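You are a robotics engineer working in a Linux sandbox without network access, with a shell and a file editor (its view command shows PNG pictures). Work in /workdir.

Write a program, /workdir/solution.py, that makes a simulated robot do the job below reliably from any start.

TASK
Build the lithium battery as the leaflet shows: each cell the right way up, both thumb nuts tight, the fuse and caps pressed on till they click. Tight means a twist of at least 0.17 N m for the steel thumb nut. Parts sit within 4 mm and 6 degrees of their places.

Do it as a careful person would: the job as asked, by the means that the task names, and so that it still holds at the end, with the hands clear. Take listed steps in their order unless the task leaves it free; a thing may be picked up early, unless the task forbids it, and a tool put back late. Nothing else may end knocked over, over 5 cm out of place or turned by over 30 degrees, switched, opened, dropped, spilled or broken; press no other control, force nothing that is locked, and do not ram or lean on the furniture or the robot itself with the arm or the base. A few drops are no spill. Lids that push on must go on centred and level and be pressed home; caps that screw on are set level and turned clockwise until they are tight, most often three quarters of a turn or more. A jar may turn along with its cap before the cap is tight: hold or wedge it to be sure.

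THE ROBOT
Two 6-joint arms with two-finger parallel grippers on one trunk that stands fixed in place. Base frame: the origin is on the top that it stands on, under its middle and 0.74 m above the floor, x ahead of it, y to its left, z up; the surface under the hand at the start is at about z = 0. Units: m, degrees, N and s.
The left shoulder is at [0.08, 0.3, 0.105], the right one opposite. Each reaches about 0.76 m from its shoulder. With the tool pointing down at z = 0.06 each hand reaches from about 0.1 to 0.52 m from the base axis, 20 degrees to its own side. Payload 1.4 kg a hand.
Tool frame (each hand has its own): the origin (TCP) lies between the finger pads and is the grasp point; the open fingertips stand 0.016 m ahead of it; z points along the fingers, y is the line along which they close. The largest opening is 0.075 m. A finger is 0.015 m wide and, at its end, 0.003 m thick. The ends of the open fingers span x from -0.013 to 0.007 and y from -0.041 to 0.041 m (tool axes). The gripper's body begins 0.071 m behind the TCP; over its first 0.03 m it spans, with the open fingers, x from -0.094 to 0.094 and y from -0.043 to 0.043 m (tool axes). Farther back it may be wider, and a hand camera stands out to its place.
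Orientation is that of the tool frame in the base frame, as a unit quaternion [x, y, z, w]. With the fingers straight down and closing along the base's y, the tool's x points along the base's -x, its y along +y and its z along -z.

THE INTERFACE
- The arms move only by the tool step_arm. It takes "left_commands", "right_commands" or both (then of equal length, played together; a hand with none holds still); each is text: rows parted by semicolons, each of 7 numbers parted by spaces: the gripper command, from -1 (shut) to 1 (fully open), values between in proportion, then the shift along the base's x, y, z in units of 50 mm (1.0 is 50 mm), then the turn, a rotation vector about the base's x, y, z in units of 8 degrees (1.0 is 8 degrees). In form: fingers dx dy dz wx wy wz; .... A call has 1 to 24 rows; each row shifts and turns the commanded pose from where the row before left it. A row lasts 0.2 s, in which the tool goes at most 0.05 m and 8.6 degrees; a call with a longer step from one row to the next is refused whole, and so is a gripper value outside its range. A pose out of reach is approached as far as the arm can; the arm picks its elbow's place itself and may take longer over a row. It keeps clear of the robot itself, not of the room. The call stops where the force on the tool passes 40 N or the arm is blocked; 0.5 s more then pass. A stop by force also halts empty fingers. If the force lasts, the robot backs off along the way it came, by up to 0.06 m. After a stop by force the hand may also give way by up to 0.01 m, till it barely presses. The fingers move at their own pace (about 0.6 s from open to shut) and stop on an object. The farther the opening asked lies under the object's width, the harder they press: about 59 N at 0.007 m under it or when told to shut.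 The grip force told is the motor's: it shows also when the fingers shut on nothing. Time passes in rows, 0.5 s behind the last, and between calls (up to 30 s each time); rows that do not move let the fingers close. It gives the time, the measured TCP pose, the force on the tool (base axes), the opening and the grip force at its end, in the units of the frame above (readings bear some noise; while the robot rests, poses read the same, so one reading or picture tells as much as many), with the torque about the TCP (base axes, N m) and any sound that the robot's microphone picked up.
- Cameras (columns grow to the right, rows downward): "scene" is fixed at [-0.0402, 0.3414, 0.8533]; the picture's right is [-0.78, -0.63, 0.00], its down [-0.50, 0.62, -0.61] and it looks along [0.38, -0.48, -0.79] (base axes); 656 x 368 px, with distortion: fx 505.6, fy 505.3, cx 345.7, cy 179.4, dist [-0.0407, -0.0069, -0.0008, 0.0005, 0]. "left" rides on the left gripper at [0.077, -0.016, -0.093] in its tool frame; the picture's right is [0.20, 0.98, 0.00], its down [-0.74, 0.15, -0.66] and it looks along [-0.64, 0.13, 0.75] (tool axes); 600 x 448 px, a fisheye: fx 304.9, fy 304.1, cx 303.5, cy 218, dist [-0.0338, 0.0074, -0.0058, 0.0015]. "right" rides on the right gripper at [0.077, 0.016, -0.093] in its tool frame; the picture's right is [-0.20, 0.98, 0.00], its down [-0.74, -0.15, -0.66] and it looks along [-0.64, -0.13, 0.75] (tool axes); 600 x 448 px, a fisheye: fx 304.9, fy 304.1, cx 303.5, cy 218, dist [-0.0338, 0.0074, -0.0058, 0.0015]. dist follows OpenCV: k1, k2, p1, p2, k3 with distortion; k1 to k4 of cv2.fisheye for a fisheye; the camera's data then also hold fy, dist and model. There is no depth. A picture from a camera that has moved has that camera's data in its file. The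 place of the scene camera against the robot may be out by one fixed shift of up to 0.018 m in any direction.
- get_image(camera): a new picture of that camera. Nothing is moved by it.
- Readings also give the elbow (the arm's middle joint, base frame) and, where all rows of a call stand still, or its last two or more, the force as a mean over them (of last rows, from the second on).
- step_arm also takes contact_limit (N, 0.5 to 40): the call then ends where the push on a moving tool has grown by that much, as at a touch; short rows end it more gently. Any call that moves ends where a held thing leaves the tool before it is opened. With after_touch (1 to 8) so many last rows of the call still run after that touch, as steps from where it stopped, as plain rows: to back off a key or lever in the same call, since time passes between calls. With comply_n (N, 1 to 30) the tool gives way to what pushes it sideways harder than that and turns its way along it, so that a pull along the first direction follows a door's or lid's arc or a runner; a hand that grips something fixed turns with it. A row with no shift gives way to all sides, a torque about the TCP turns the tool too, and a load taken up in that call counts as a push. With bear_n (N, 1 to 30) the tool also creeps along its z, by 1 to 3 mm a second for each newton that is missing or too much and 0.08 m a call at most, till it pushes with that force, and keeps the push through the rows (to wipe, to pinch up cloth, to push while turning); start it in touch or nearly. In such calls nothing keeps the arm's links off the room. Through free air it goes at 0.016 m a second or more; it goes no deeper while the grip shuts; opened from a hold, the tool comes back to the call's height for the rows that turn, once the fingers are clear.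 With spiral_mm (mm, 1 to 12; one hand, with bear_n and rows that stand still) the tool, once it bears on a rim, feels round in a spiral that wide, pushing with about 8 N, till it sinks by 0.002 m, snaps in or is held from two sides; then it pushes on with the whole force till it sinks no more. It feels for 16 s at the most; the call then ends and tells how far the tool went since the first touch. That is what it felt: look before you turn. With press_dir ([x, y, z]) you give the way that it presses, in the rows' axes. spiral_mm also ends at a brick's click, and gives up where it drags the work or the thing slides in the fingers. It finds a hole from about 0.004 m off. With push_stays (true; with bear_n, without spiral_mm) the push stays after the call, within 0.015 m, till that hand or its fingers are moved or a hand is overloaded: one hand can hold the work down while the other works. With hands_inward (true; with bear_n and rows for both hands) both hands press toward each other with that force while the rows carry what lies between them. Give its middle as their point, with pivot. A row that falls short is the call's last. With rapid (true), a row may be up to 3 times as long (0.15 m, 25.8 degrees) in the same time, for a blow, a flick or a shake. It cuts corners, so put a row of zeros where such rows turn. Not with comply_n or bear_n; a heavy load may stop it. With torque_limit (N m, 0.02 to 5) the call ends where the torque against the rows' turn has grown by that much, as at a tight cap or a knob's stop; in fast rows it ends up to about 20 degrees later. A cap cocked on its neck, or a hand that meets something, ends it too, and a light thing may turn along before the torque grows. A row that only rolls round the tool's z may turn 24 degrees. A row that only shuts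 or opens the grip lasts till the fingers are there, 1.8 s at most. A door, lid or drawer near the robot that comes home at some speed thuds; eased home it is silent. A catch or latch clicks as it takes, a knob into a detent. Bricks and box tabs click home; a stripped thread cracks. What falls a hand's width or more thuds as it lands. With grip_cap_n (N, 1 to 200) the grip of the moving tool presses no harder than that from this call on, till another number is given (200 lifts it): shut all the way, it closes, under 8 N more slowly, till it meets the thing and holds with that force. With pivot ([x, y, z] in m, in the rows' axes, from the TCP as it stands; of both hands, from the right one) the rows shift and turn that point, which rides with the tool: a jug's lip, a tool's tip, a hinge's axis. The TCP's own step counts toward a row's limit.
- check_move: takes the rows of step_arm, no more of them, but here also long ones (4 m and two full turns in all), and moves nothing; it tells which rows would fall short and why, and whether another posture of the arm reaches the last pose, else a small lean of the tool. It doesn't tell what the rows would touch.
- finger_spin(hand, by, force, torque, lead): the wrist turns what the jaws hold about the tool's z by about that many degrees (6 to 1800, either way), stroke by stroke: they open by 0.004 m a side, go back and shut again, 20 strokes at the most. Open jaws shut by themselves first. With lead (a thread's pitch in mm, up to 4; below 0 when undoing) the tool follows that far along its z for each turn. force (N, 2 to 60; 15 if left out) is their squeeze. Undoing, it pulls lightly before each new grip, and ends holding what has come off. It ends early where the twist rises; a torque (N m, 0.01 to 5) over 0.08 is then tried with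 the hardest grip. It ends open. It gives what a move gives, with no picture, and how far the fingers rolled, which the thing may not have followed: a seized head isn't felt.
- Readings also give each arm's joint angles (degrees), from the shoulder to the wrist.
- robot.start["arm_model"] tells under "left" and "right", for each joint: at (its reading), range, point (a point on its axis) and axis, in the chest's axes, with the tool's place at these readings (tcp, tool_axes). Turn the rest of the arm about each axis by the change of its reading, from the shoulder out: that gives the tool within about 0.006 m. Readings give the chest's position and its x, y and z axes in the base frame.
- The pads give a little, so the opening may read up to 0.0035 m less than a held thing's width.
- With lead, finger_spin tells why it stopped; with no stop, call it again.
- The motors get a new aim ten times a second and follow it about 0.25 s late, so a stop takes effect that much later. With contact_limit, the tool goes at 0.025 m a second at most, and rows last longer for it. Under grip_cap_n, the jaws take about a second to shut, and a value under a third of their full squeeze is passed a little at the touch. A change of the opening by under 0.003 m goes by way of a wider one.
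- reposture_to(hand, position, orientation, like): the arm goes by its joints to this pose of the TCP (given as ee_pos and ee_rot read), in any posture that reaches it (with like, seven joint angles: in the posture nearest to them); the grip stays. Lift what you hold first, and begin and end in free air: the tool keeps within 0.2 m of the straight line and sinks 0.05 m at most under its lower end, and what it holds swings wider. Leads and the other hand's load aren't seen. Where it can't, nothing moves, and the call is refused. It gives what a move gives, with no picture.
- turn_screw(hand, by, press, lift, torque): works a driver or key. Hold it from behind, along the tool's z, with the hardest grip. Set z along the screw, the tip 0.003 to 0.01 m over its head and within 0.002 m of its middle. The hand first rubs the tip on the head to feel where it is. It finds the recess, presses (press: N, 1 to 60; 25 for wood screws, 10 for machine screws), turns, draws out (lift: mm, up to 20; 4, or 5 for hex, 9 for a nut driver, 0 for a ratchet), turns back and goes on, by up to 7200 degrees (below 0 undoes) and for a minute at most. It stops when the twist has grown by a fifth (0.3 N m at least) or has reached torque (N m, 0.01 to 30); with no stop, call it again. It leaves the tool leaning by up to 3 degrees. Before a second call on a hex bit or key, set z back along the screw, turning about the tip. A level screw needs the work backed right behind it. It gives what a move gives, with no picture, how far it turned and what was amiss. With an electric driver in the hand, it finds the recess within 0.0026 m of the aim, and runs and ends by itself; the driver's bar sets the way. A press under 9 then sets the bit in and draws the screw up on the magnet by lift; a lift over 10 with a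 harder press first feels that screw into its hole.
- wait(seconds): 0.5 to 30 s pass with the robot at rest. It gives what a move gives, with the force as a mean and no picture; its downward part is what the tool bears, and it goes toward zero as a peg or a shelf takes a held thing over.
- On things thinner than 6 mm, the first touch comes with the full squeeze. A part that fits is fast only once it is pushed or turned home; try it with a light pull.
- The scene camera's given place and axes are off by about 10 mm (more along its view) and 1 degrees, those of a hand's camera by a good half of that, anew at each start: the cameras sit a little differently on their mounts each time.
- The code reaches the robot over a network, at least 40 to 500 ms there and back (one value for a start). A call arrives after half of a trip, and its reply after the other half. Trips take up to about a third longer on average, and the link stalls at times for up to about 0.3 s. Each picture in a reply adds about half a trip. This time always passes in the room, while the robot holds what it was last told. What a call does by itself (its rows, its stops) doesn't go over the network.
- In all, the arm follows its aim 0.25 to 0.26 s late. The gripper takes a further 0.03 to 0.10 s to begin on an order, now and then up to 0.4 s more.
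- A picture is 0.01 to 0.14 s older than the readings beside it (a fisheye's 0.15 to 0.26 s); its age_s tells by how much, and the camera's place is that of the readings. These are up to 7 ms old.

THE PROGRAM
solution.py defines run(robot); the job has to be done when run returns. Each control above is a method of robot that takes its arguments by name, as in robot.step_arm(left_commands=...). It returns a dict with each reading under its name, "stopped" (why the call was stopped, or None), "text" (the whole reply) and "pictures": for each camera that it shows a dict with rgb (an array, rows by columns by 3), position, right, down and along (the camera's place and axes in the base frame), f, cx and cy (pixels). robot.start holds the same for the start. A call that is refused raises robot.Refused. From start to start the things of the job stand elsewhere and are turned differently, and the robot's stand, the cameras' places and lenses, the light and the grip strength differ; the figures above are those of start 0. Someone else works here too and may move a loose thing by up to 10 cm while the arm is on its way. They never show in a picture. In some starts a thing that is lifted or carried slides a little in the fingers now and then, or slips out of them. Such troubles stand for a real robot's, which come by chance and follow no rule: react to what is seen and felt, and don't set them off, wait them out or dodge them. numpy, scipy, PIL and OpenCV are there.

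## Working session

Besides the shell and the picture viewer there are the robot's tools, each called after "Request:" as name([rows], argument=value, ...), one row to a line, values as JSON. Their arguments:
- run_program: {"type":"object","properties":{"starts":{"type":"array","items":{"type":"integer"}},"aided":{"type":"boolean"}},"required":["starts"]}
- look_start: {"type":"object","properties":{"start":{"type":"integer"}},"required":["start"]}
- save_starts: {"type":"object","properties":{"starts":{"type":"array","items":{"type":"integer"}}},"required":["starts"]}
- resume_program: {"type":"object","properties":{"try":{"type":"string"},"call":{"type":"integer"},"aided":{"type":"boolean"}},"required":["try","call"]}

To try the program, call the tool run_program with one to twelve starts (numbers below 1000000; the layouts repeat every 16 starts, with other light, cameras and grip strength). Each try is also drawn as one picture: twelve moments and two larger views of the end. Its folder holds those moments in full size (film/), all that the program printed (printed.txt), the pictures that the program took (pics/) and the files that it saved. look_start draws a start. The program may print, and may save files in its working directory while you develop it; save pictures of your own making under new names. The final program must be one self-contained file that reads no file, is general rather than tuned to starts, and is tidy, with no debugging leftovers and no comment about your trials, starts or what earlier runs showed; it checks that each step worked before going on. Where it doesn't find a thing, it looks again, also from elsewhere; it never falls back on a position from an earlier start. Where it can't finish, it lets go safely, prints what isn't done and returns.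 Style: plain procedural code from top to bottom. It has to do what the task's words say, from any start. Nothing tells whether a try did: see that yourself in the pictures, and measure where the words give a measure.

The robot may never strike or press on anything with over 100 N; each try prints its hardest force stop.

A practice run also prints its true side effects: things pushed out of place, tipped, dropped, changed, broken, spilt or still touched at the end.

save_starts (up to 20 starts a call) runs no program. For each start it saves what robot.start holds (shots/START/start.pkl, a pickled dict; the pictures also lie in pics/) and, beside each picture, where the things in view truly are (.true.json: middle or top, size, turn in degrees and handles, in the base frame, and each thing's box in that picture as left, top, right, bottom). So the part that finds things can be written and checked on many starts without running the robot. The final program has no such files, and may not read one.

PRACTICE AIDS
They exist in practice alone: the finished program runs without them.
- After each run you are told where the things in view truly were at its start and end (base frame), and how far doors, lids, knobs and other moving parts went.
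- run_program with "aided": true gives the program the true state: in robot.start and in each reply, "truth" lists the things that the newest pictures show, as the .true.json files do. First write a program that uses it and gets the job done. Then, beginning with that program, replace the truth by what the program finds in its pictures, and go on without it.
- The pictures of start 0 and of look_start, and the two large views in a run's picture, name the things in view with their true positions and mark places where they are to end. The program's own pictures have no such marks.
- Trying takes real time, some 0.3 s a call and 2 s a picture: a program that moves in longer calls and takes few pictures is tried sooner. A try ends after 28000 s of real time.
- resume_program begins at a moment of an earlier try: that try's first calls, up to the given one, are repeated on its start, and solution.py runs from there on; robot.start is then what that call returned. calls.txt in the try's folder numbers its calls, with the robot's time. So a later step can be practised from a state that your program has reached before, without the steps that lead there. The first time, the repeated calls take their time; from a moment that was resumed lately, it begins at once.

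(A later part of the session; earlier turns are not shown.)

```bash
cd /workdir; cat src/1_geometry.py src/2_shapes.py
```

```text
"""Builds the lithium battery of the leaflet.

Every part is found by fitting its shape to the edges in a hand camera's picture. The same fit
tells how a part sits in the fingers and where its seat is, so that each part is steered in by
sight and then checked. Lengths are in mm and angles in radians; a pose is a 4 x 4 matrix.
"""
import functools
import itertools

import cv2
import numpy as np
from numpy.linalg import inv, norm
from scipy.optimize import least_squares
from scipy.spatial import ConvexHull
from scipy.spatial.transform import Rotation

DEG = np.pi / 180


# ---------------------------------------------------------------- poses

def twist(values):
    """The pose with the shift values[:3] and the rotation vector values[3:]."""
    pose = np.eye(4)
    pose[:3, :3] = cv2.Rodrigues(np.array(values[3:], float))[0]
    pose[:3, 3] = values[:3]
    return pose


def untwist(pose):
    axis = (pose - pose.T)[[2, 0, 1], [1, 2, 0]]
    return np.concatenate([pose[:3, 3], axis * np.arctan2(norm(axis), pose.trace() - 2) / (norm(axis) + 1e-15)])


def at(x=0.0, y=0.0, z=0.0, yaw=0.0):
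    return twist([x, y, z, 0, 0, yaw])


def turn(x=0.0, y=0.0, z=0.0):
    return twist([0, 0, 0, x, y, z])


def carry(pose, points):
    return np.asarray(points, float) @ pose[:3, :3].T + pose[:3, 3]


def yaw_of(pose):
    return np.arctan2(pose[1, 0], pose[0, 0])


def upright(pose):
    return pose[2, 2] > 0.85


def level(pose):
    return at(*pose[:3, 3], yaw_of(pose))


def apart(first, second):
    """The level distance between two poses."""
    return norm(first[:2, 3] - second[:2, 3])


# ---------------------------------------------------------------- arms

SIDE = {'left': 1, 'right': -1}
UPPER_ARM, FOREARM, WRIST, HAND, CRANK, FOREARM_BEND = 264.0, 252.2, 74.0, 166.3, 44.0, 13.76 * DEG
LOWEST = np.array([-148, -88, 20, -88, -88, -118]) * DEG
HIGHEST = np.array([148, 118, 175, 88, 88, 118]) * DEG
DOWN = turn(y=np.pi)
OPEN = 75.0
GIVEN_MOUNT = {'right': twist([77.5, 16.1, -93.5, -29.51 * DEG, -36.21 * DEG, 96.79 * DEG])}
GIVEN_MOUNT['left'] = np.diag([1, -1, 1, 1]) @ GIVEN_MOUNT['right'] @ np.diag([-1, 1, 1, 1])

# For each arm: its calibration, its last command and reading, and what it holds.
ARMS = {}


def foot(arm):
    return np.array([60.0, 300.0 * SIDE[arm], 105.0])


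def remoteness(pose):
    """How far a pose is from the nearer arm."""
    return min(norm(pose[:2, 3] - foot(arm)[:2]) for arm in SIDE)


def forward(arm, joints):
    """The tool's pose at six joint angles."""
    pose = at(*foot(arm), joints[0]) @ twist([20, 0, 0, 0, joints[1], 0])
    pose = pose @ twist([0, 0, UPPER_ARM, 0, joints[2] - FOREARM_BEND, 0])
    pose = pose @ twist([0, 0, FOREARM, 0, joints[3] + FOREARM_BEND, 0])
    return pose @ twist([0, 0, WRIST, joints[4], 0, 0]) @ turn(z=joints[5]) @ at(CRANK, 0, HAND)


def inverse(arm, pose):
    """The joint angles for a tool pose; out of reach, those of the stretched arm."""
    wrist = carry(pose, [-CRANK, 0, -HAND]) - foot(arm)
    swing = np.arctan2(wrist[1], wrist[0])
    axes = turn(z=-swing)[:3, :3] @ pose[:3, :3]
    pitch = np.arctan2(axes[0, 2], axes[2, 2]) % (2 * np.pi)
    out = np.hypot(wrist[0], wrist[1]) - 20 - WRIST * np.sin(pitch)
    up = wrist[2] - WRIST * np.cos(pitch)
    elbow = np.arccos(np.clip((out ** 2 + up ** 2 - UPPER_ARM ** 2 - FOREARM ** 2) / (2 * UPPER_ARM * FOREARM), -1, 1))
    shoulder = np.arctan2(out, up) - np.arctan2(FOREARM * np.sin(elbow), UPPER_ARM + FOREARM * np.cos(elbow))
    elbow += FOREARM_BEND
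    return np.array([swing, shoulder, elbow, pitch - shoulder - elbow,
                     -np.arcsin(np.clip(axes[1, 2], -1, 1)), np.arctan2(axes[1, 0], axes[1, 1])])


def joint_errors(errors, joints):
    """True minus read joint angles: a fixed offset each, and the sag under the arm's weight."""
    wrist = 0.14 * np.sin(joints[1:4].sum())
    elbow = wrist + 0.48 * np.sin(joints[1] + joints[2] - FOREARM_BEND)
    shoulder = elbow + 0.79 * np.sin(joints[1])
    return errors[:6] + [0, errors[6] * shoulder, errors[7] * elbow, 0, 0, 0]


def tool_at(arm, joints):
    """Where the tool truly is when the joints read so."""
    return forward(arm, joints + joint_errors(ARMS[arm]['errors'], joints))


def joints_for(arm, pose):
    """What the joints read when the tool truly has this pose."""
    joints = inverse(arm, pose)
    return joints - joint_errors(ARMS[arm]['errors'], joints)


def leeway(joints):
    """How far the joints are from their limits; a nearly stretched elbow has little reach left to give and counts less."""
    bend = joints[2] - LOWEST[2]
    return min((joints - LOWEST).min(), (HIGHEST - joints).min(), bend * abs(bend) / (70 * DEG))


# ---------------------------------------------------------------- shapes
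# A part is a list of upright prisms (round?, x, y, width, depth, bottom, top, colour); a prism
# without colour is a hole. X runs from the battery's plus end to its minus end and Y from its
# marked side to its back.

def block(x, y, width, depth, bottom, top, colour=None):
    return False, x, y, width, depth, bottom, top, colour


def disc(x, y, radius, bottom, top, colour=None):
    return True, x, y, 2 * radius, 2 * radius, bottom, top, colour


def cell(upper, lower):
    return [disc(0, 0, 16, 61.7, 69.5, upper), disc(0, 0, 16, 8.6, 61.7, 'teal'), disc(0, 0, 16, 0.5, 8.6, lower),
            disc(0, 0, 7, 69.5, 70, 'steel')]


def terminal(colour):
    return [block(0, 0, 22, 62, 0, 2.4, 'orange'), disc(0, -12, 6.95, 2.4, 24.8, colour), disc(0, -12, 3.85, 24.8, 37.6, 'steel')]


def cap(colour):
    return [disc(0, 0, 10.35, 0.4, 16.1, colour), disc(0, 0, 8.65, 16.1, 17.9, colour), disc(0, 0, 4.5, 0.4, 13)]


COLOURS = ('unseen', 'black', 'bench', 'grey', 'teal', 'green', 'red', 'orange', 'yellow', 'steel')
COLUMNS, ROWS, RODS = (-54, -18, 18, 54), (-22, 22), (-86, 86)
SHAPES = {
    'holder': [block(0, 0, 194.1, 94.7, 0, 26, 'black')] + [disc(x, 0, 3, 26, 113, 'steel') for x in RODS]
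              + [disc(x, y, 16.55, 6, 26) for x in COLUMNS for y in ROWS],
    'plus cell': cell('red', 'black'),
    'minus cell': cell('black', 'red'),
    'frame': [block(0, 0, 195.3, 95.5, 0, 9, 'orange'), block(0, 0, 60, 64, 0, 9), block(-54, 0, 24, 64, 0, 9),
              block(54, 0, 24, 64, 0, 9)] + [disc(x, 0, 4, 0, 9) for x in RODS],
    'red link': terminal('red'),
    'black link': terminal('black'),
    'wide link': [block(0, 0, 58, 62, 0, 2.4, 'orange'), block(0, 0, 40, 26, 2.4, 4, 'green'),
                  block(0, 0, 27.5, 15.5, 4, 16.6, 'black')],
    'cover': [block(0, 0, 195.5, 95.6, 0, 14.7, 'grey'), block(0, 23.7, 51.3, 11.8, 14.7, 30.4, 'grey'),
              block(0, -20, 27.7, 22.6, 14.7, 22.6, 'black'), block(0, -20, 23.2, 18.2, 14.7, 22.6)]
             + [disc(x, -12, 9.45, 0, 14.7) for x in (-54, 54)] + [disc(x, 0, 3.95, 0, 14.7) for x in RODS],
    'nut': [disc(0, 0, 11.7, 5.3, 17, 'steel'), disc(0, 0, 6.2, 0, 5.3, 'steel'), disc(0, 0, 3.75, 0, 17)],
    'fuse': [block(0, 0, 21.5, 16.5, 1.5, 27, 'yellow'), block(0, 0, 18.4, 12.2, 27, 27.1, 'grey')],
    'red cap': cap('red'),
    'black cap': cap('black'),
    # The rough outline of the finished work, to keep clear of.
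    'battery': [block(0, 0, 196, 96, 0, 100, 'grey'), block(0, 0, 196, 60, 100, 118, 'grey')],
}
# Parts too small for their size in a picture to tell how far away they are.
SMALL = ('nut', 'fuse', 'red cap', 'black cap')
# How a part can lie once it has fallen over: how far it then leans and to which of its own sides, in degrees.
FALLS = {'plus cell': [(90, 0), (180, 0)], 'red link': [(100, 0), (100, 180), (113, -90), (138, 90)],
         'nut': [(44, 0), (90, 0), (180, 0)], 'fuse': [(90, 0), (90, 90), (180, 0)], 'red cap': [(90, 0), (180, 0)]}
FALLS.update({'minus cell': FALLS['plus cell'], 'black link': FALLS['red link'], 'black cap': FALLS['red cap']})
# The turn about its upright axis after which a part looks the same; 0 for a round part.
PERIOD = dict.fromkeys(SHAPES, 0.0)
PERIOD.update(dict.fromkeys(['holder', 'frame', 'wide link', 'fuse'], np.pi))
PERIOD.update(dict.fromkeys(['red link', 'black link', 'cover'], 2 * np.pi))
# A finger's sections along the tool's z: (z, least x, greatest x, thickness).
FINGER = ((16, -6.5, 7.3, 2.6), (-13, -26.6, 8.5, 6.8), (-48, -50.5, 9.5, 20.3), (-71, -66, 10, 26))
PALM, CAMERA, WRIST_BODY = block(-42, 0, 104, 112, -110, -58), block(45, 0, 118, 72, -128, -86), block(-44, 0, 70, 70, -230, -110)


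def line(start, end, step=3.5):
    """Samples along an edge: rows of a point and the edge's direction."""
    start, span = np.array(start, float), np.subtract(end, start)
    count = max(2, round(norm(span) / step))
    shares = 0.03 + 0.94 * (np.arange(count) + 0.5) / count
    return np.hstack([start + shares[:, None] * span, np.tile(span / norm(span), (count, 1))])


def corners(prism, z):
    is_round, x, y, width, depth = prism[:5]
    if is_round:
        angles = np.arange(16) * np.pi / 8
        return np.c_[x + width / 2 * np.cos(angles), y + width / 2 * np.sin(angles), np.full(16, z)]
    return np.array([[x + i * width / 2, y + j * depth / 2, z] for i, j in ((-1, -1), (1, -1), (1, 1), (-1, 1))])


def outline(prism, z):
    is_round, x, y, width, depth = prism[:5]
    if is_round:
        angles = np.linspace(0, 2 * np.pi, int(12 + width / 2), endpoint=False)
        cos, sin = np.cos(angles), np.sin(angles)
        return np.c_[x + width / 2 * cos, y + width / 2 * sin, z + 0 * cos, -sin, cos, 0 * cos]
    points = corners(prism, z)
    return np.vstack([line(points[i - 1], points[i], 1.8 + width / 80) for i in range(4)])


def level_edges(shape):
    """The outlines of the tops and of those bottoms that stand out; the thin rods show neither."""
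    edges = []
    for prism in (prism for prism in shape if prism[3] > 6):
        edges.append(outline(prism, prism[6]))
        merged = any(other[6:] == (prism[5], prism[7]) and other[3] >= prism[3] for other in shape)
        if not merged and (prism[7] or shape[0][3] < 30):
            edges.append(outline(prism, prism[5]))
    return np.vstack(edges)


def upright_edges(shape, eye):
    """The corners of the blocks and the contours of the discs, as seen from the eye."""
    edges = []
    for prism in shape:
        is_round, x, y, width, _, bottom, top, colour = prism
        if not colour or top - bottom < 5:
            continue
        feet = corners(prism, 0)
        if is_round:
            aside = np.arccos(min(1.0, width / 2 / np.hypot(eye[0] - x, eye[1] - y)))
            angles = np.arctan2(eye[1] - y, eye[0] - x) + np.array([-aside, aside])
            feet = np.c_[x + width / 2 * np.cos(angles), y + width / 2 * np.sin(angles), [0, 0]]
        edges += [line(point + [0, 0, bottom + 1], point + [0, 0, top - 1]) for point in feet]
    return np.vstack(edges)


def finger_edges():
    edges = []
    for side, (near, far) in itertools.product((-1, 1), zip(FINGER[:2], FINGER[1:3])):
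        edges.append(line(*[(high, side * (OPEN / 2 + thick), z) for z, _, high, thick in (near, far)], 2.5))
        edges.append(line(*[(low, side * OPEN / 2, z) for z, low, _, _ in (near, far)], 2.5))
        if near is FINGER[0]:
            edges.append(line((near[1], side * OPEN / 2, near[0]), (near[2], side * OPEN / 2, near[0]), 1.5))
    return np.vstack(edges)


def level_grid(xs, ys, z):
    return np.stack(np.broadcast_arrays(xs[:, None], ys[None, :], z), axis=-1)


def gap(prism, points):
    """How far the points lie outside the prism's outline, seen from above."""
    offsets = np.abs(points[..., :2] - prism[1:3])
    if prism[0]:
        return norm(offsets, axis=-1) - prism[3] / 2
    return (offsets - np.divide(prism[3:5], 2)).max(axis=-1)


def on_top(shape, prism, points):
    """Which points lie on the bare top of one of a shape's prisms."""
    return np.all([gap(prism, points) < -0.5]
                  + [gap(other, points) > 0.5 for other in shape if other is not prism and other[5] <= prism[6] <= other[6]
                     and (not other[7] or other[6] > prism[6])], axis=0)


def skin(shape):
    """Points on a shape's faces, the same drawn in a little from the contours, and their colours."""
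    points, inner, colours = [], [], []
    for prism in (prism for prism in shape if prism[7]):
        _, x, y, width, depth, bottom, top, colour = prism
        step = 2 + width / 100
        grid = level_grid(x + np.arange(1 - width / 2, width / 2, step), y + np.arange(1 - depth / 2, depth / 2, step), top)
        under = grid[gap(prism, grid) < -0.5] - [0, 0, top - bottom]
        sides = [outline(prism, z)[:, :3] for z in np.linspace(bottom + 1, top - 1, int((top - bottom) / 3.5) + 1)]
        points.append(np.vstack([grid[on_top(shape, prism, grid)]] + sides * (top - bottom > 3)
                                + [under] * (bottom < 6 and shape[0][3] < 40)))
        inner.append(points[-1] - (points[-1] - [x, y, 0]) * [3 / width, 3 / depth, 0])
        colours += [COLOURS.index(colour)] * len(points[-1])
    return np.vstack(points), np.vstack(inner), np.array(colours)


def core(kind):
    """The bulkiest of a part's prisms."""
    return max((prism for prism in SHAPES[kind] if prism[7]), key=lambda prism: prism[3] * prism[4] * (prism[6] - prism[5]))


def middle_of(kind, pose):
    _, x, y, _, _, bottom, top, _ = core(kind)
    return carry(pose, [x, y, (bottom + top) / 2])


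def lying(kind, lean, side):
    """The pose of a part that touches the bench with its middle over the origin and leans along x with this side down."""
    pose = turn(y=lean) @ at(yaw=-side)
    return at(*-middle_of(kind, pose)[:2], -carry(pose, HULLS[kind])[:, 2].min()) @ pose


def faces(points):
    """The planes (normal, offset) that bound the points' convex hull."""
    return np.unique(ConvexHull(points).equations.round(5), axis=0)


def prism_faces(prism):
    return faces(np.vstack([corners(prism, prism[5]), corners(prism, prism[6])]))


def finger_faces(side, near, far):
    return faces([(x, side * y, z) for z, low, high, thick in (near, far) for x in (low, high) for y in (0, thick)])


EDGES = {kind: level_edges(shape) for kind, shape in SHAPES.items()}
EDGES['plus cell'] = EDGES['minus cell'] = np.vstack([outline(disc(0, 0, radius, z, z), z) for radius, z in (
    (15.8, 0.8), (16, 8.6), (16, 61.7), (15.5, 69.8), (6.85, 70))])
HULLS = {kind: np.vstack([corners(prism, z) for prism in shape for z in prism[5:7]]) for kind, shape in SHAPES.items()}
SKINS = {kind: skin(shape) for kind, shape in SHAPES.items()}
SOLIDS = {kind: [prism_faces(prism) for prism in shape if prism[7]] for kind, shape in SHAPES.items()}
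SOLIDS['plus cell'] = SOLIDS['minus cell'] = [prism_faces(disc(0, 0, 16, 0.5, 69.8))]
SOLIDS['frame'] = ([prism_faces(block(0, y, 195.3, 15.8, 0, 9)) for y in (-39.9, 39.9)]
                   + [prism_faces(block(side * x, 0, width, 70, 0, 9)) for side in (-1, 1) for x, width in ((36, 12), (81.8, 31.6))])
FINGER_SOLIDS = [(side, finger_faces(side, near, far)) for side in (-1, 1) for near, far in zip(FINGER, FINGER[1:])]
BODY_SOLIDS = [prism_faces(prism) for prism in (PALM, WRIST_BODY, CAMERA)]
FINGER_EDGES = finger_edges()


def solids_of(kind, pose):
    back = inv(pose)
    return [planes @ back for planes in SOLIDS[kind]]


def hand_solids(tool, opening):
    """The fingers, the palm, the wrist and, last, the camera."""
    back = inv(tool)
    fingers = [planes @ at(y=-side * opening / 2) for side, planes in FINGER_SOLIDS]
    return [planes @ back for planes in fingers + BODY_SOLIDS]


def entry(planes, eye, points, grown=0.0):
    """The share of the way from the eye to each point at which a solid is met; inf for a miss."""
    height = planes[:, :3] @ eye + planes[:, 3] - grown
    slope = (points - eye) @ planes[:, :3].T
    share = -height / np.where(np.abs(slope) < 1e-9, 1e-9, slope)
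    enters = np.where(slope < -1e-9, share, 0).max(axis=1)
    leaves = np.where(slope < -1e-9, np.inf, share).min(axis=1)
    return np.where(enters < leaves, enters, np.inf)


def hidden(solids, eye, points, grown):
    return np.any([entry(planes, eye, points, grown) < 1 for planes in solids] + [np.zeros(len(points))], axis=0)
```

```bash
cd /workdir; cat src/6_motion.py src/7_plan.py
```

```text
# ---------------------------------------------------------------- moving an arm
# Friction lets each joint trail its command by a play, to the side it last came from (its heading).
# A joint that is to turn back is therefore first commanded across its play.

PLAY = np.array([0.18, 0.45, 0.4, 0.3, 0.3, 0.28]) * DEG
AT_REST = 0.15 * DEG
SWING = np.array([0.35, 0.55, 0.5, 0.5, 0.5, 0.45]) * DEG
STIFFNESS = np.array([80, 80, 80, 10, 10, 10]) * 1000.0
TREMBLE = (1, -1, 1, -0.8, 0.6, -0.4, 0)
HEARD = []


def listen(reply):
    HEARD.extend(line for line in reply['text'].splitlines() if line.startswith('heard'))
    return reply


def note(reply):
    """Takes in the readings of a reply and its sounds."""
    listen(reply)
    for arm, state in ARMS.items():
        given = at(*np.multiply(reply[arm + '_ee_pos'], 1000))
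        given[:3, :3] = Rotation.from_quat(reply[arm + '_ee_rot']).as_matrix()
        state.update(joints=inverse(arm, given), opening=1000 * reply[arm + '_gripper_width'])
    return reply


def tool_of(arm):
    return tool_at(arm, ARMS[arm]['joints'])


def send(robot, arm, aims, touching=False, **options):
    """Commands the joints through a list of aims, with the fingers as they are told to be.

    In free air the last command is reckoned from the readings; in touch it is remembered.
    """
    state = ARMS[arm]
    poses = [forward(arm, joints) for joints in [state['aim'], *aims]]
    rows = []
    for before, after in zip(poses, poses[1:]):
        step = np.concatenate([(after - before)[:3, 3] / 50, untwist(after @ inv(before))[3:] / (8 * DEG)])
        count = int(max(norm(step[:3]) / 0.9, norm(step[3:]))) + 1
        rows += [' '.join(f'{value:.5f}' for value in [2 * state['told opening'] / OPEN - 1, *step / count])] * count
    for first in range(0, len(rows), 24):
        reply = note(robot.step_arm(**{arm + '_commands': ';'.join(rows[first:first + 24])}, **options))
        if reply['stopped']:
            state['heading'], touching = np.zeros(6), False
            break
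    state['aim'] = aims[-1] if touching else state['joints'] + PLAY * state['heading']
    return reply


def follow(robot, arm, path, **options):
    """Moves through a list of joint readings in one go."""
    state = ARMS[arm]
    last, aims = state['joints'], []
    for joints in path:
        moves = np.abs(joints - last) > AT_REST
        state['heading'] = np.where(moves, np.sign(joints - last), state['heading'])
        last = np.where(moves, joints, last)
        aims.append(joints + PLAY * state['heading'])
    return send(robot, arm, aims, **options)


def quiet_swing(arm, joints):
    """Directions in which all joints can swing together while the fingertips move least."""
    tip = forward(arm, joints) @ at(z=20)
    shifts = np.array([(forward(arm, joints + swing) @ at(z=20) - tip)[:3, 3] for swing in np.diag(SWING)])
    signs = np.array(list(itertools.product((1,), *[(1, -1)] * 5)))
    return signs[norm(signs @ shifts, axis=1).argmin()]


def nudge(robot, arm, goal, push=0, **options):
    """Makes a small move exactly: a dying tremble of all joints keeps them from sticking short of it."""
    state = ARMS[arm]
    joints = joints_for(arm, goal)
    if state['heading'].any() or state['swing'] is None:
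        state['swing'] = SWING * quiet_swing(arm, joints)
    state['heading'] = np.zeros(6)
    return send(robot, arm, [joints + push + share * state['swing'] for share in TREMBLE], **options)


def push_for(arm, point, force, torque=(0, 0, 0)):
    """How far beyond their places the soft joints are commanded to bear on a point with this force and torque."""
    joints = ARMS[arm]['joints']
    tool = tool_at(arm, joints)
    moves = [tool_at(arm, joints + 1e-4 * unit) @ inv(tool) for unit in np.eye(6)]
    return np.array([(carry(move, point) - point) @ force + untwist(move)[3:] @ torque for move in moves]) / 1e-4 / STIFFNESS


def work_down(robot, arm, start, end, point, force, radius=0.0):
    """Lowers a held part with trembling joints and a growing push, circling so that it finds an opening close by.

    Where the arm is stiff it pushes harder, so that the part can follow the push for some millimetres.
    """
    swing = SWING * quiet_swing(arm, joints_for(arm, end))
    push, aims = push_for(arm, point, [0, 0, -force]), []
    give = push @ (push * STIFFNESS) / force
    push *= np.clip(7 / give, 1, 2.2)
    for index, tremble in enumerate([1, -1] * 10 + [0.8, -0.6, 0.4, 0]):
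        size = radius * np.clip(min((index - 3) / 6, (21 - index) / 4), 0, 1)
        circle = at(*point) @ at(size * np.cos(0.9 * index), size * np.sin(0.9 * index), 0, size * np.sin(1.5 * index) / 200) @ at(*-point)
        pose = circle @ start @ twist(untwist(inv(start) @ end) * min(1, index / 6))
        aims.append(joints_for(arm, pose) + push * min(1, index / 19) ** 2 + tremble * swing)
    ARMS[arm]['heading'] = np.zeros(6)
    return send(robot, arm, aims, touching=True)


def miss(pose, goal):
    """How far a pose is from its goal in mm; height and turn count less."""
    turned = untwist(inv(goal) @ pose)[3:]
    return norm(np.concatenate([(pose - goal)[:3, 3] * [1, 1, 0.5], 0.5 * turned / DEG]))


def settle(robot, arm, goal, tolerance=0.8):
    """Nudges the tool onto a pose close by. Returns whether it got there."""
    for _ in range(6):
        if miss(tool_of(arm), goal) < tolerance:
            return True
        nudge(robot, arm, goal)
    return miss(tool_of(arm), goal) < tolerance


def straight(start, goal, step=15):
    """Poses on the straight way from one pose to another, without the first."""
    change = untwist(inv(start) @ goal)
    count = int(max(norm(change[:3]) / step, norm(change[3:]) / (5 * DEG))) + 1
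    return [start @ twist(change * (index + 1) / count) for index in range(count)]


def slide(robot, arm, goal, step=15, **options):
    return follow(robot, arm, [joints_for(arm, pose) for pose in straight(tool_of(arm), goal, step)], **options)


def set_fingers(robot, arm, opening, **options):
    ARMS[arm]['told opening'] = opening
    return send(robot, arm, [ARMS[arm]['aim']] * 3, touching=True, **options)


# ---------------------------------------------------------------- room to move

CRUISE = 138
# Points on the mast and on the arms' feet and shoulders.
POSTS = np.vstack([outline(disc(0, 0, 55, 0, 0), z)[:, :3] for z in range(0, 400, 10)]
                  + [outline(disc(*foot(arm)[:2], 42 if z < 65 else 58, 0, 0), z)[:, :3]
                     for arm in SIDE for z in range(5, 160, 10)])
# For each arm, the space that the other one takes while it is parked.
OTHER_ARM = {'left': prism_faces(block(130, -330, 500, 210, 170, 700)), 'right': prism_faces(block(130, 350, 500, 210, 170, 700))}
BODY_CORNERS = np.vstack([corners(prism, z) for prism in (PALM, CAMERA, WRIST_BODY) for z in prism[5:7]])


def obstacles(*left_out):
    """Points on everything that stands on the bench."""
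    return np.vstack([POSTS] + [carry(part['pose'], SKINS[part['kind']][0]) for part in PARTS
                                if not any(part is other for other in left_out)])


def extremes(tool, opening, load=None):
    """The corners of the hand and of its load, which is a kind of part with its pose in the hand."""
    tips = [(x, side * (opening / 2 + thick), z) for z, *ends, thick in FINGER[:3] for x in ends for side in (-1, 1)]
    return carry(tool, np.vstack([tips, BODY_CORNERS] + ([carry(load[1], HULLS[load[0]])] if load else [])))


def distance(solids, points):
    """About how far the nearest point lies outside the solids."""
    return min((points @ planes[:, :3].T + planes[:, 3]).max(axis=1).min(initial=99) for planes in solids) if solids else 99


def clearance(arm, tool, opening, points, load=None):
    """The least distance, up to 15 mm, from the elbow, the hand and its load to these points and to the room."""
    outer = extremes(tool, opening, load)
    near = points[np.all((points > outer.min(axis=0) - 15) & (points < outer.max(axis=0) + 15), axis=1)]
    solids = hand_solids(tool, opening) + (solids_of(load[0], tool @ load[1]) if load else [])
    swing, shoulder, *_, roll = inverse(arm, tool)
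    elbow = foot(arm) + [0, np.sin(swing) * (20 + UPPER_ARM * np.sin(shoulder)) - 50, 200]
    motor = carry(tool @ at(-CRANK, 0, -HAND, -roll), [[-108, -32, 0], [-108, 32, 0]])
    return min(15, distance(solids, near), distance([*ROOM.values(), OTHER_ARM[arm]], np.vstack([outer, elbow, motor])),
               carry(tool, BODY_CORNERS)[:, 2].min())


def leaned(arm, pose):
    """The pose with the fingers leaning outward just so far that the arm reaches it; None if it can't."""
    out = pose[:2, 3] - foot(arm)[:2]
    axis = np.array([out[1], -out[0], 0]) / norm(out)
    for angle in np.arange(0, 51, 2.5) * DEG:
        tilted = pose.copy()
        tilted[:3, :3] = turn(*axis * angle)[:3, :3] @ pose[:3, :3]
        if leeway(joints_for(arm, tilted)) > 3 * DEG:
            return tilted
    return None


def outward(arm, points, radius):
    """The level shift that brings the nearest of these points so far from the arm's foot."""
    offsets = points[:, :2] - foot(arm)[:2]
    nearest = offsets[norm(offsets, axis=1).argmin()]
    return nearest * max(0, radius / norm(nearest) - 1)


def column(arm, pose, opening, load=None):
    """Poses up from this one until the hand and its load are above all parts; close to the shoulder they swerve outward."""
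    early = outward(arm, carry(pose @ load[1], SKINS[load[0]][0]), 100) if load else np.zeros(2)
    late, poses = outward(arm, pose[None, :2, 3] + early, 170), [pose]
    while poses[-1] is not None and extremes(poses[-1], opening, load)[:, 2].min() < CRUISE:
        swerve = early * min(1, (len(poses) - 1) / 2) + late * np.clip((len(poses) - 3) / 4, 0, 1)
        poses.append(leaned(arm, at(*swerve, 15 * len(poses)) @ pose))
    return None if poses[-1] is None else poses


def sweep(stops):
    """Joint readings on the way through a list of them, without the first."""
    return [joints for start, end in zip(stops, stops[1:])
            for joints in np.linspace(start, end, int(np.abs(end - start).max() / (4 * DEG)) + 2)[1:]]


def routes(arm, goal, opening, load):
    """Ways to a pose, the plainest first: straight; up, across and down; the same with the arm drawn in."""
    start = tool_of(arm)
    if miss(start, goal) < 60:
        yield [joints_for(arm, pose) for pose in straight(start, goal)]
    up, down = ([joints_for(arm, pose) for pose in column(arm, end, opening, load) or [end]] for end in (start, goal))
    for radius, height in ((None, None), (280, 230), (220, 280)):
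        stops = [up[-1], down[-1]]
        if radius:
            hub = joints_for(arm, leaned(arm, at(*foot(arm)[:2], height) @ at(x=radius) @ DOWN))
            swing = np.clip((up[-1][0] + down[-1][0]) / 2, *sorted([-15 * DEG * SIDE[arm], -60 * DEG * SIDE[arm]]))
            stops[1:1] = [np.r_[turned, hub[1:5], end[5]] for turned, end in (
                (up[-1][0], up[-1]), (swing, up[-1]), (swing, down[-1]), (down[-1][0], down[-1]))]
        yield up[1:] + up[-1:] + sweep(stops) + down[::-1]


def travel(robot, arm, goal):
    """Brings the tool to a pose in free air, clear of everything. Returns whether it got there."""
    if goal is None:
        return False
    held = ARMS[arm]['held']
    load, points = held and (held['kind'], held['in hand']), obstacles(held)
    opening = max(ARMS[arm]['opening'], ARMS[arm]['told opening'])
    here, there = (clearance(arm, end, opening, points, load) for end in (tool_of(arm), goal))
    if there < -3:
        return False
    wanted, tried = min(9, here - 1, there - 1), []
    for path in routes(arm, goal, opening, load):
        tried.append((min(clearance(arm, tool_at(arm, joints), opening, points, load) for joints in path), path))
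        if tried[-1][0] >= wanted:
            break
    room, path = max(tried, key=lambda entry: entry[0])
    return room > min(0, wanted) and not follow(robot, arm, path + path[-1:])['stopped'] and miss(tool_of(arm), goal) < 20


# ---------------------------------------------------------------- choosing a grasp
# A grip is (x, y, turns, width, height of the fingertips, top of what they hold, cost).

QUARTERS, ALL_ROUND = np.arange(4) * np.pi / 2, np.arange(24) * np.pi / 12
ALONG_Y, ALONG_X = QUARTERS[::2], QUARTERS[1::2]
GRIPS = {
    'plus cell': [(0, 0, [0], 32, 46, 70, 0), (0, 0, [0], 32, 56, 70, 0.3)],
    'frame': [(x, 0, ALONG_X, 12, 1.5, 9, 0) for x in (-36, 36)] + [(0, y, ALONG_Y, 15.8, 1.5, 9, 0.1) for y in (-40, 40)],
    'red link': [(0, -12, ALL_ROUND, 14, 12, 25, 0), (0, 0, ALONG_X, 22, -3, 5.4, 0.2)],
    'wide link': [(0, 0, ALONG_Y, 16, 6.5, 17, 0), (0, 0, ALONG_X, 28, 6.5, 17, 0.1)],
    'cover': [(0, 24, ALONG_Y, 12, 18, 31, 0), (0, 24, ALONG_X, 52, 18, 31, 0.6),
              (0, -20, ALONG_Y, 22.6, 16, 22.6, 0.5), (0, -20, ALONG_X, 27.7, 16, 22.6, 0.5)],
    'nut': [(0, 0, [0], 23.6, 4.5, 17, 0)],
    'fuse': [(0, 0, ALONG_Y, 17, 14, 27, 0), (0, 0, ALONG_X, 22, 14, 27, 0)],
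    'red cap': [(0, 0, [0], 21, 4, 18, 0)],
}
GRIPS.update({'minus cell': GRIPS['plus cell'], 'black link': GRIPS['red link'], 'black cap': GRIPS['red cap']})
TILTS = np.array([0, 8, -10, 16, -20, 24, -28, 32, -38, 40, -48, 50, -60]) * DEG
# A fallen part is held aslant, so that the hand clears the bench both before and after it is turned back.
SLANTS = np.arange(-180, 180, 5) * DEG
PICK_ROOM, RELEASE_ROOM = 13, 6
LEAST_ACCESS, GOOD = 0.415, 1.15
# What has gone wrong is avoided from then on: each entry is a kind of part, an arm and a grasp.
FAILED = []


@functools.cache
def grasps_of(kind, fallen=False):
    """Ways to hold a part, the best first: the tool's pose in the part's frame, the width held and a cost."""
    grasps = []
    for x, y, turns, width, tips, top, cost in GRIPS[kind]:
        half = (top - tips) / 2
        if fallen:
            stances = [(tips + half, slant, depth, 0.4 / depth) for slant in SLANTS for depth in (6, 2)]
        else:
            stances = [(tips + half * np.cos(tilt) + 7 * np.sin(abs(tilt)), tilt, half, 2 * tilt ** 2) for tilt in TILTS]
        for (height, tilt, depth, effort), yaw in itertools.product(stances, turns):
            tool = at(x, y, height, yaw) @ turn(y=-tilt) @ DOWN @ at(z=depth - 16)
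            if distance(hand_solids(tool, width + RELEASE_ROOM), SKINS[kind][0]) > 1:
                grasps.append((tool, width, cost + effort))
    return sorted(grasps, key=lambda entry: entry[2])


def alike(kind, *poses):
    """The poses in which a part looks as in one of these."""
    turns = [at(yaw=yaw) for yaw in (np.arange(0, 6.2, PERIOD[kind]) if PERIOD[kind] else ALL_ROUND)]
    return (np.reshape(poses, (-1, 1, 4, 4)) @ turns).reshape(-1, 4, 4)


def holdable(kind, poses, grasp, width):
    """Those of a part's poses in which a hand that holds it so stays off the bench and closes about level."""
    hand, own = ((poses[:, 2, :3] @ points.T).min(axis=1) for points in (extremes(grasp, width + PICK_ROOM), HULLS[kind]))
    return poses[((hand > own + 0.7) | (hand + poses[:, 2, 3] > 10)) & (np.abs(poses[:, 2, :3] @ grasp[:3, 1]) < 0.55)]


def access(arm, kind, pose, grasp, opening, plumb, points, solids):
    """The cost of holding a part in this pose and of the way up from there; inf where it can't be done.

    The first stretch of that way, of the length plumb, is made without leaning.
    """
    tool, load = pose @ grasp, (kind, inv(grasp))
    slack = min(leeway(joints_for(arm, at(z=height) @ tool)) for height in (-3, plumb)) / DEG
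    if slack < 3:
        return np.inf
    room = clearance(arm, tool, opening, points)
    poses = column(arm, tool, opening, load) if room > 1 else None
    if poses is None:
        return np.inf
    if distance(ROOM.values(), extremes(tool, opening, load)) < 8:
        plumb = np.inf
    for above in poses[1:]:
        room = min(room, clearance(arm, above, opening, points, load if above[2, 3] > tool[2, 3] + plumb else None))
        if room < 1:
            return np.inf
    unseen = hidden(solids, (tool @ GIVEN_MOUNT[arm])[:3, 3], carry(tool, [[0, 0, 8]]), 0)[0]
    return 2 / min(room, 8) + 2 / min(slack, 12) + 0.3 * unseen + 2 * abs(tool[2, 1])


def plan(part, goals, plumb):
    """The best way to bring a part into one of the goal poses, or None."""
    kind, others, best = part['kind'], (obstacles(part), solids_but(part)), {'cost': np.inf}
    stands, goals = alike(kind, part['pose']), alike(kind, *goals)
    for (grasp, width, cost), arm in itertools.product(grasps_of(kind, not upright(part['pose'])), SIDE):
        if cost + 2 * LEAST_ACCESS > best['cost']:
            break
        starts, ends = holdable(kind, stands, grasp, width), holdable(kind, goals, grasp, width)
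        if not len(starts) or not len(ends):
            continue
        cost += 0.6 * sum(entry[:2] == (kind, arm) and np.allclose(entry[2], grasp) for entry in FAILED)
        picks = [access(arm, kind, pose, grasp, width + PICK_ROOM, 20, *others) for pose in starts]
        if cost + min(picks) + LEAST_ACCESS < best['cost']:
            places = [access(arm, kind, pose, grasp, width + RELEASE_ROOM, plumb, *others) for pose in ends]
            if cost + min(picks) + min(places) < best['cost']:
                best = {'cost': cost + min(picks) + min(places), 'arm': arm, 'grasp': grasp, 'width': width,
                        'start': starts[np.argmin(picks)], 'end': ends[np.argmin(places)]}
    return best if best['cost'] < np.inf else None


def free_places(part, rests, margin=32):
    """Clear places on the bench for a part that rests in these ways: between the arms, and before each of them."""
    points = obstacles(part)
    grid = level_grid(np.arange(140, 440, 20), np.arange(-440, 300, 20), 0).reshape(-1, 3)
    for ideal, rest in itertools.product(((240, 0, 0), (300, -230, 0), (300, 200, 0)), rests):
        for spot in sorted(grid, key=lambda spot: norm(spot - ideal))[:120]:
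            pose = at(*spot) @ rest
            if (distance(solids_of(part['kind'], pose), points) > margin
                    and distance(ROOM.values(), carry(pose, SKINS[part['kind']][0])) > 40):
                yield pose
                break


def rests_of(part, yaw):
    """Some ways in which a part can stand, turned about so."""
    return [at(yaw=yaw + turned * DEG) for turned in ((0, -60, 60) if PERIOD[part['kind']] else (0,))]


def plan_relay(part, rests, goals, plumb):
    """The way to a place on the bench from which a part is taken better, with the cost of the harder leg; or None."""
    best, stand = {'cost': np.inf}, part['pose']
    for pose in list(free_places(part, rests)):
        part['pose'] = pose
        second = plan(part, goals, plumb)
        part['pose'] = stand
        first = second and second['cost'] < best['cost'] and plan(part, [pose], 10)
        if first and max(second['cost'], first['cost'] - 0.6) < best['cost']:
            best = {**first, 'cost': max(second['cost'], first['cost'] - 0.6)}
        if best['cost'] < GOOD:
            break
    return best if best['cost'] < np.inf else None


def plan_rescue(part):
    """The way to turn a fallen part back so far that it tips onto its foot, or from its head onto its side.

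    Where it lies wrongly for that, the way to lay it down better; else None.
    """
    kind, up = part['kind'], part['pose'][2, :3]
    lean, side = np.arccos(np.clip(up[2], -1, 1)), np.arctan2(-up[1], -up[0]) if up[2] > -0.95 else np.pi / 2
    spots = [spot @ at(yaw=yaw) for spot in list(free_places(part, [at()], 55)) or free_places(part, [at()]) for yaw in ALL_ROUND[::2]]
    for amount in (92, 80, 70):
        goals = [spot @ lying(kind, max(0, lean - amount * DEG), side) for spot in spots]
        way = plan(part, goals, 10)
        if way:
            return way
    return plan_relay(part, [at(yaw=yaw * DEG) @ lying(kind, lean, side) for yaw in (180, 120, -120)], goals, 10)


def hemmed_in(part, pose):
    """Whether the battery, once it has grown, would hinder taking a part from this pose."""
    kind, battery = part['kind'], level(part_of('holder')['pose']) @ at(z=-15 if is_link(part) else 0)
    others = carry(battery, SKINS['battery'][0]), solids_of('battery', battery)
    return distance(solids_of(kind, pose), others[0]) < 70 and not any(
        cost + access(arm, kind, start, grasp, width + PICK_ROOM, 20, *others) < 0.9
        for grasp, width, cost in grasps_of(kind) for arm in SIDE for start in holdable(kind, alike(kind, pose), grasp, width))


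def plan_aside(part):
    """The way to a roomy place on the bench, or None."""
    for margin in (60, 32):
        places = [pose for pose in free_places(part, rests_of(part, yaw_of(part['pose'])), margin)
                  if apart(pose, part['pose']) > 50 and not hemmed_in(part, pose)]
        way = places and plan(part, places, 10)
        if way:
            return way
    return None
```

```bash
cd /workdir; cat src/90_track.py src/8_survey.py
```

```text
# ---------------------------------------------------------------- keeping track of the parts

# How far a part may be from where it is believed to be: on the bench, in its seat, in the fingers, or as seen from
# an arm that is pushed aside.
NEAR = np.array([5, 5, 2, 0.15 * DEG, 0.15 * DEG, 4 * DEG])
SEATED = np.array([0.3, 0.3, 0.03, 0.01 * DEG, 0.01 * DEG, 0.3 * DEG])
GRIPPED = np.array([0.3, 0.3, 0.3, 0.1 * DEG, 0.4 * DEG, 0.5 * DEG])
SLIPPED = np.array([3, 0.3, 3, 0.3 * DEG, 6 * DEG, 3 * DEG])
SHAKEN = np.array([5, 5, 5, 0.3 * DEG, 0.3 * DEG, 0.5 * DEG])
REACHES = (10, 7, 4, 2.5, 1.5)
IN_SIGHT = 110


def is_small(part):
    return part['kind'] in SMALL


def is_link(part):
    return part['kind'].endswith('link')


def riding(part, borne):
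    return [(other['kind'], inv(part['pose']) @ other['pose']) for other in borne]


def sight(view, part, spread, axes=None, reaches=REACHES, borne=()):
    """Fits a part, with any parts borne by it, near where it is believed to be.

    Returns its pose, the share of the edges that are found there, and the number of edges in sight.
    """
    others = solids_but(part, *borne)
    fits = [fit(view, part['kind'], part['pose'], spread, others, reaches[first:], axes, riding(part, borne))
            for first in range(0, len(reaches) - 1, 2)]
    return max(fits, key=lambda found: found[1] * found[2])


def top_of_stack():
    """The uppermost of the big parts that are built in."""
    return next(part for kind in LANDMARKS[::-1] for part in seated() if part['kind'] == kind)


def move_stack(top, pose):
    base = pose @ inv(top['seat'])
    for part in seated():
        part['pose'] = base @ part['seat']


def stack_parts():
    """The top of the battery and, while that is the holder, the cells in it."""
    top = top_of_stack()
    return [top] + [part for part in seated() if part is not top and top['kind'] == 'holder']


def stack_in_sight(view, tool):
    """How many of the battery's edges the camera would see past its load with the tool in this pose."""
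    top, *cells = stack_parts()
    held = ARMS[view['arm']]['held']
    others = solids_but(top, held, *cells) + (solids_of(held['kind'], tool @ held['in hand']) if held else [])
    return len(visible_edges({**view, 'tool': tool}, top['kind'], top['pose'], others, riding(top, cells)))


def sight_stack(view):
    """Measures where the battery stands, by its top; it may have been moved. Returns whether it is seen."""
    top, *cells = stack_parts()
    last, sideways = top['pose'], (view['tool'] @ view['mount'])[:3, :2]

    def starts():
        yield [last]
        yield [at(*sideways @ shift) @ last for shift in itertools.product((-6, 0, 6), repeat=2)]
        yield [like(pose, last, np.pi) for pose in guesses([view], top['kind'], around(last, 130), 4, last[2, 3])]

    best, most = last, 0
    for poses in starts():
        to_beat = 1.15 * most
        for start in poses:
            move_stack(top, start)
            spread = SHAKEN if apart(start, last) < 10 else LOOSE
            pose, support, count = sight(view, top, spread, view['tool'], (20, 14, *REACHES), cells)
            support *= min(1, count / 60) * (1 if apart(pose, last) < 20 or support > 0.5 else 0)
            if support > max(most, to_beat):
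                best, most = pose, support
        if most > 0.55:
            break
    seen = most > (0.32 if top['kind'] == 'holder' else 0.42)
    move_stack(top, best if seen else last)
    return seen


def holds(arm):
    """Whether the fingers still have their load between them."""
    return ARMS[arm]['held'] is not None and ARMS[arm]['opening'] > 4


def edges_of(view, part, pose):
    """The visible edges of a part in this pose, their pixels and their normals."""
    edges = visible_edges(view, part['kind'], pose, solids_but(part))
    return (edges, *in_pixels(view, pose, edges))


def learn_load(view, part, pose):
    """Notes how a part sits in the fingers, and just where the picture shows its edges."""
    edges, pixels, normals = edges_of(view, part, pose)
    offsets, clear = nearest_edges(view, pixels, normals, 2.5)
    marks = [values[clear > 0.5] for values in (edges, pixels + offsets[:, None] * normals, normals)]
    part.update({'pose': pose, 'in hand': inv(view['tool']) @ pose, 'marks': marks, 'gauged': False})


def slid_pose(view, part):
    """The pose that fits best of all those into which a part can slide or swivel between the fingers."""
    axes, others = view['tool'] @ turn(y=-np.arcsin(view['tool'][2, 0])), solids_but(part)
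    spread, pitches = (SLIPPED * [1, 1, 1, 1, 0.1, 0.3], [0]) if is_small(part) else (SLIPPED, [0, -14, 14, -28, 28])
    starts = [axes @ twist([x, 0, z, 0, pitch * DEG, 0]) @ inv(axes) @ part['pose']
              for x, z, pitch in itertools.product((0, -6, 6, -12, 12), (0, 6), pitches) if abs(x * pitch) < 100]
    for reaches in ((10, 7, 4), (4, 2.5, 1.5)):
        fits = [fit(view, part['kind'], start, spread, others, reaches, axes) for start in starts]
        starts = [pose for pose, _, _ in sorted(fits, key=lambda found: (0.3 - found[1]) * found[2])[:4]]
    return starts[0]


def telling(view, pose, rival, edges, pixels, normals):
    """How well the picture shows those of a pose's edges that the rival pose would put elsewhere."""
    shifts = project(view, carry(rival, edges[:, :3])) - project(view, carry(pose, edges[:, :3]))
    moved = np.abs((shifts * normals).sum(axis=1)) > 1.5
    return found_edges(*nearest_edges(view, pixels, normals, 1.5))[moved].mean() if moved.sum() > 5 else np.nan


def sight_load(view, fresh=False):
    """Measures how the held part sits in the fingers, if it is freshly taken or has slid. Returns whether it is there."""
    part = ARMS[view['arm']]['held']
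    if not holds(view['arm']):
        return False
    old = part['pose'] = view['tool'] @ part['in hand']
    if fresh:
        old = sight(view, part, GRIPPED, view['tool'])[0]
        learn_load(view, part, old)
        marks = edges_of(view, part, old)
    else:
        bare = ~hidden(solids_but(part), eye_of(view), carry(old, part['marks'][0][:, :3]), 0.8)
        marks = [values[bare] for values in part['marks']]
        if bare.sum() < 10 or found_edges(*nearest_edges(view, *marks[1:], 1.5)).mean() > 0.7:
            return True
    new = slid_pose(view, part)
    before, after = telling(view, old, new, *marks), telling(view, new, old, *edges_of(view, part, new))
    jump = norm(project(view, carry(new, marks[0][:, :3])) - project(view, carry(old, marks[0][:, :3])), axis=1)
    if before < 0.33 and after > before + 0.3 and (fresh or jump.mean() > 2.2):
        learn_load(view, part, new)
    return True


def sight_loose(view, part):
    """Measures where a part is on the bench, near where it is believed to be. Returns how sure that is."""
    if part['pose'][2, 2] > FLAT:
        part['pose'] = at(z=-part['pose'][2, 3]) @ level(part['pose'])
    middle = middle_of(part['kind'], part['pose'])
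    ray = eye_of(view) - middle
    height_known = is_small(part) and ray[2] > 0.4 * norm(ray)
    pose, support, _ = sight(view, part, NEAR * [1, 1, 0.15 if height_known else 1, 1, 1, 1], at(*middle))
    sure = support * np.sqrt(colour_match(view, part['kind'], pose, solids_but(part))[0])
    if sure > least_sure(part['kind']):
        part['pose'] = pose
    return sure


def in_view(view, part):
    return colour_match(view, part['kind'], part['pose'], solids_but(part))[1] > 0.5


def spot(view, part):
    """Measures where a loose part is, or finds it close by if it has been moved. Returns whether it is seen."""
    kind, sure = part['kind'], sight_loose(view, part)
    seen = sure > least_sure(kind)
    if sure < 0.5 and upright(part['pose']):
        others = [other for other in PARTS if other is not part]
        finds = standing_finds([view], kind, around(part['pose'], 25 if seen else 120), others)
        found, surer = max(finds, key=lambda entry: entry[1], default=(None, 0))
        if surer > max(sure + 0.1, 0.4, least_sure(kind)):
            part['pose'], seen = min(alike(kind, level(found)), key=lambda pose: miss(pose, part['pose'])), True
    return seen


def review(view, place, target=None):
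    """Measures anew what stands round a place, but for one part. Returns the parts that are no longer seen there."""
    near = [part for part in loose() if part is not target and apart(part['pose'], place) < 150]
    gone = [part for part in near if in_view(view, part) and not spot(view, part)]
    if apart(top_of_stack()['pose'], place) < 220 and stack_in_sight(view, view['tool']) > 2 * IN_SIGHT:
        sight_stack(view)
    return gone

# ---------------------------------------------------------------- looking round

GROUPS = (('cover', 'frame'), ('plus cell', 'minus cell'), ('wide link', 'red link', 'black link'),
          ('fuse', 'red cap', 'nut', 'black cap'))
# Where to look from: (x, y from the holder, yaw in degrees).
STATIONS = {'right': ((330, 0, 0), (340, -140, -25), (200, -160, -25), (300, 30, -60), (330, -20, 70), (340, 140, 35),
                      (210, 190, 20), (160, 40, 0)),
            'left': ((330, 330, 0), (170, 300, -10), (340, 170, -30), (220, 120, -60), (300, 40, -20))}


def stations(arm, middle):
    """Places and turns for looking round a holder that stands at this y; the left arm stays within its reach."""
    return [(x, y + (max(middle, -200) if arm == 'left' else middle), yaw * DEG) for x, y, yaw in STATIONS[arm]]


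def look(robot, arm):
    return make_view(arm, listen(robot.get_image(camera=arm))['pictures'][arm], ARMS[arm]['opening'])


def over(arm, x, y, yaw, height=178):
    """A pose for looking down, or None where the arm can't take one."""
    pose = leaned(arm, at(x, y, height, yaw) @ DOWN)
    return pose if pose is not None and -pose[2, 2] > np.cos(38 * DEG) and norm([x, y] - foot(arm)[:2]) > 150 else None


def park(robot, arm):
    """Draws an arm back to its own side."""
    pose = over(arm, 235, 300 * SIDE[arm] + (70 if arm == 'left' else -10), 0, 200)
    return miss(tool_of(arm), pose) < 30 or travel(robot, arm, pose)


def take_turn(robot, arm):
    """Makes room for an arm."""
    return park(robot, 'left' if arm == 'right' else 'right')


def look_from(robot, arm, pose):
    """The view from a pose, between open fingers; None if the arm doesn't get there with room to spare."""
    if pose is None or clearance(arm, pose, OPEN, obstacles()) < 8 or not take_turn(robot, arm):
        return None
    if clearance(arm, tool_of(arm), OPEN, obstacles()) < 8:
        rise(robot, arm)
    ARMS[arm]['told opening'] = OPEN
    return look(robot, arm) if travel(robot, arm, pose) else None


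def sight_layout(view):
    """The holder's pose as the camera sees it, told from all known parts together."""
    holder, *others = PARTS
    eye = at(*eye_of(view))
    points = np.vstack([carry(part['pose'], SKINS[part['kind']][1][::9]) for part in PARTS])
    colours = np.concatenate([SKINS[part['kind']][2][::9] for part in PARTS])
    turns = [eye @ turn(*angles) @ inv(eye) for angles in itertools.product(np.arange(-7, 8) * DEG, repeat=3)]
    start = max(turns, key=lambda turned: LIKENESS[colours, colours_at(view, carry(turned, points))[0]].sum()) @ holder['pose']
    pose, support, count = fit(view, 'holder', start, LOOSE, (), (14, 10, *REACHES), view['tool'], riding(holder, others))
    return {'holder': inv(view['tool'] @ view['mount']) @ pose} if support > 0.42 and count > 200 else {}


def survey_view(robot, arm, x, y, yaw, views):
    """Looks from one place, if the arm gets there, and adds the view."""
    view = look_from(robot, arm, over(arm, x, y, yaw))
    if view is None:
        return
    mounts = [other['fitted mount'] for other in views if other['arm'] == arm and other['fitted mount'] is not None]
    view['fitted mount'] = fit_mount(view) if len(mounts) < 3 else None
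    if view['fitted mount'] is not None and not mounts:
        ARMS[arm]['mount'] = view['mount'] = view['fitted mount']
    view['sightings'] = sight_landmarks(view, views) or (sight_layout(view) if PARTS else {})
    views.append(view)


def list_parts(views):
    """Finds all parts anew in the views of the calibrated arms. Returns whether it is clear how the holder stands."""
    views = [view for view in views if any(other['sightings'] for other in views if other['arm'] == view['arm'])]
    PARTS.clear()
    find_parts(views, ['holder'], BENCH)
    if not PARTS:
        return False
    holder = part_of('holder')
    find_parts(views, GROUPS[0], around(holder['pose'], 400))
    BARE_BENCH[:] = map_room(views)
    for kinds in GROUPS[1:]:
        find_parts(views, kinds, BARE_BENCH)
    votes = marks_shown(views, holder['pose']) - marks_shown(views, holder['pose'] @ at(yaw=np.pi))
    holder.update(pose=holder['pose'] @ at(yaw=0 if votes > 0 else np.pi), seat=at())
    return abs(votes) > 1


def survey(robot):
    """Calibrates both arms on the big parts and finds all parts. Returns whether none is missing."""
    views = []
    for x, y, yaw in ((260, -210, 0), (300, -90, 20), (300, -310, -10), (220, 0, 30), (360, -180, 45)):
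        survey_view(robot, 'right', x, y, yaw * DEG, views)
        if views and 'holder' in views[-1]['sightings']:
            break
    else:
        return False
    middle = (views[-1]['tool'] @ views[-1]['mount'] @ views[-1]['sightings']['holder'])[1, 3]
    for dx, dy, dyaw in ((0, 0, 0), (-40, 50, 20), (30, 25, -15)):
        for arm in STATIONS:
            for x, y, yaw in stations(arm, middle):
                survey_view(robot, arm, x + dx, y + dy, yaw + dyaw * DEG, views)
            calibrate(views)
            oriented = list_parts(views)
        if oriented and not any(map(missing, NEEDED)):
            return True
    return oriented and search(robot, 'right', part_of('holder')['pose'])


def begin(robot):
    PARTS.clear()
    ROOM.clear()
    for arm in SIDE:
        ARMS[arm] = {'errors': np.zeros(8), 'mount': GIVEN_MOUNT[arm], 'wood': np.array([0.25, 0.16, 0.075]),
                     'heading': np.zeros(6), 'swing': None, 'told opening': OPEN, 'held': None}
    note(robot.start)
    for state in ARMS.values():
        state['aim'] = state['joints']
```

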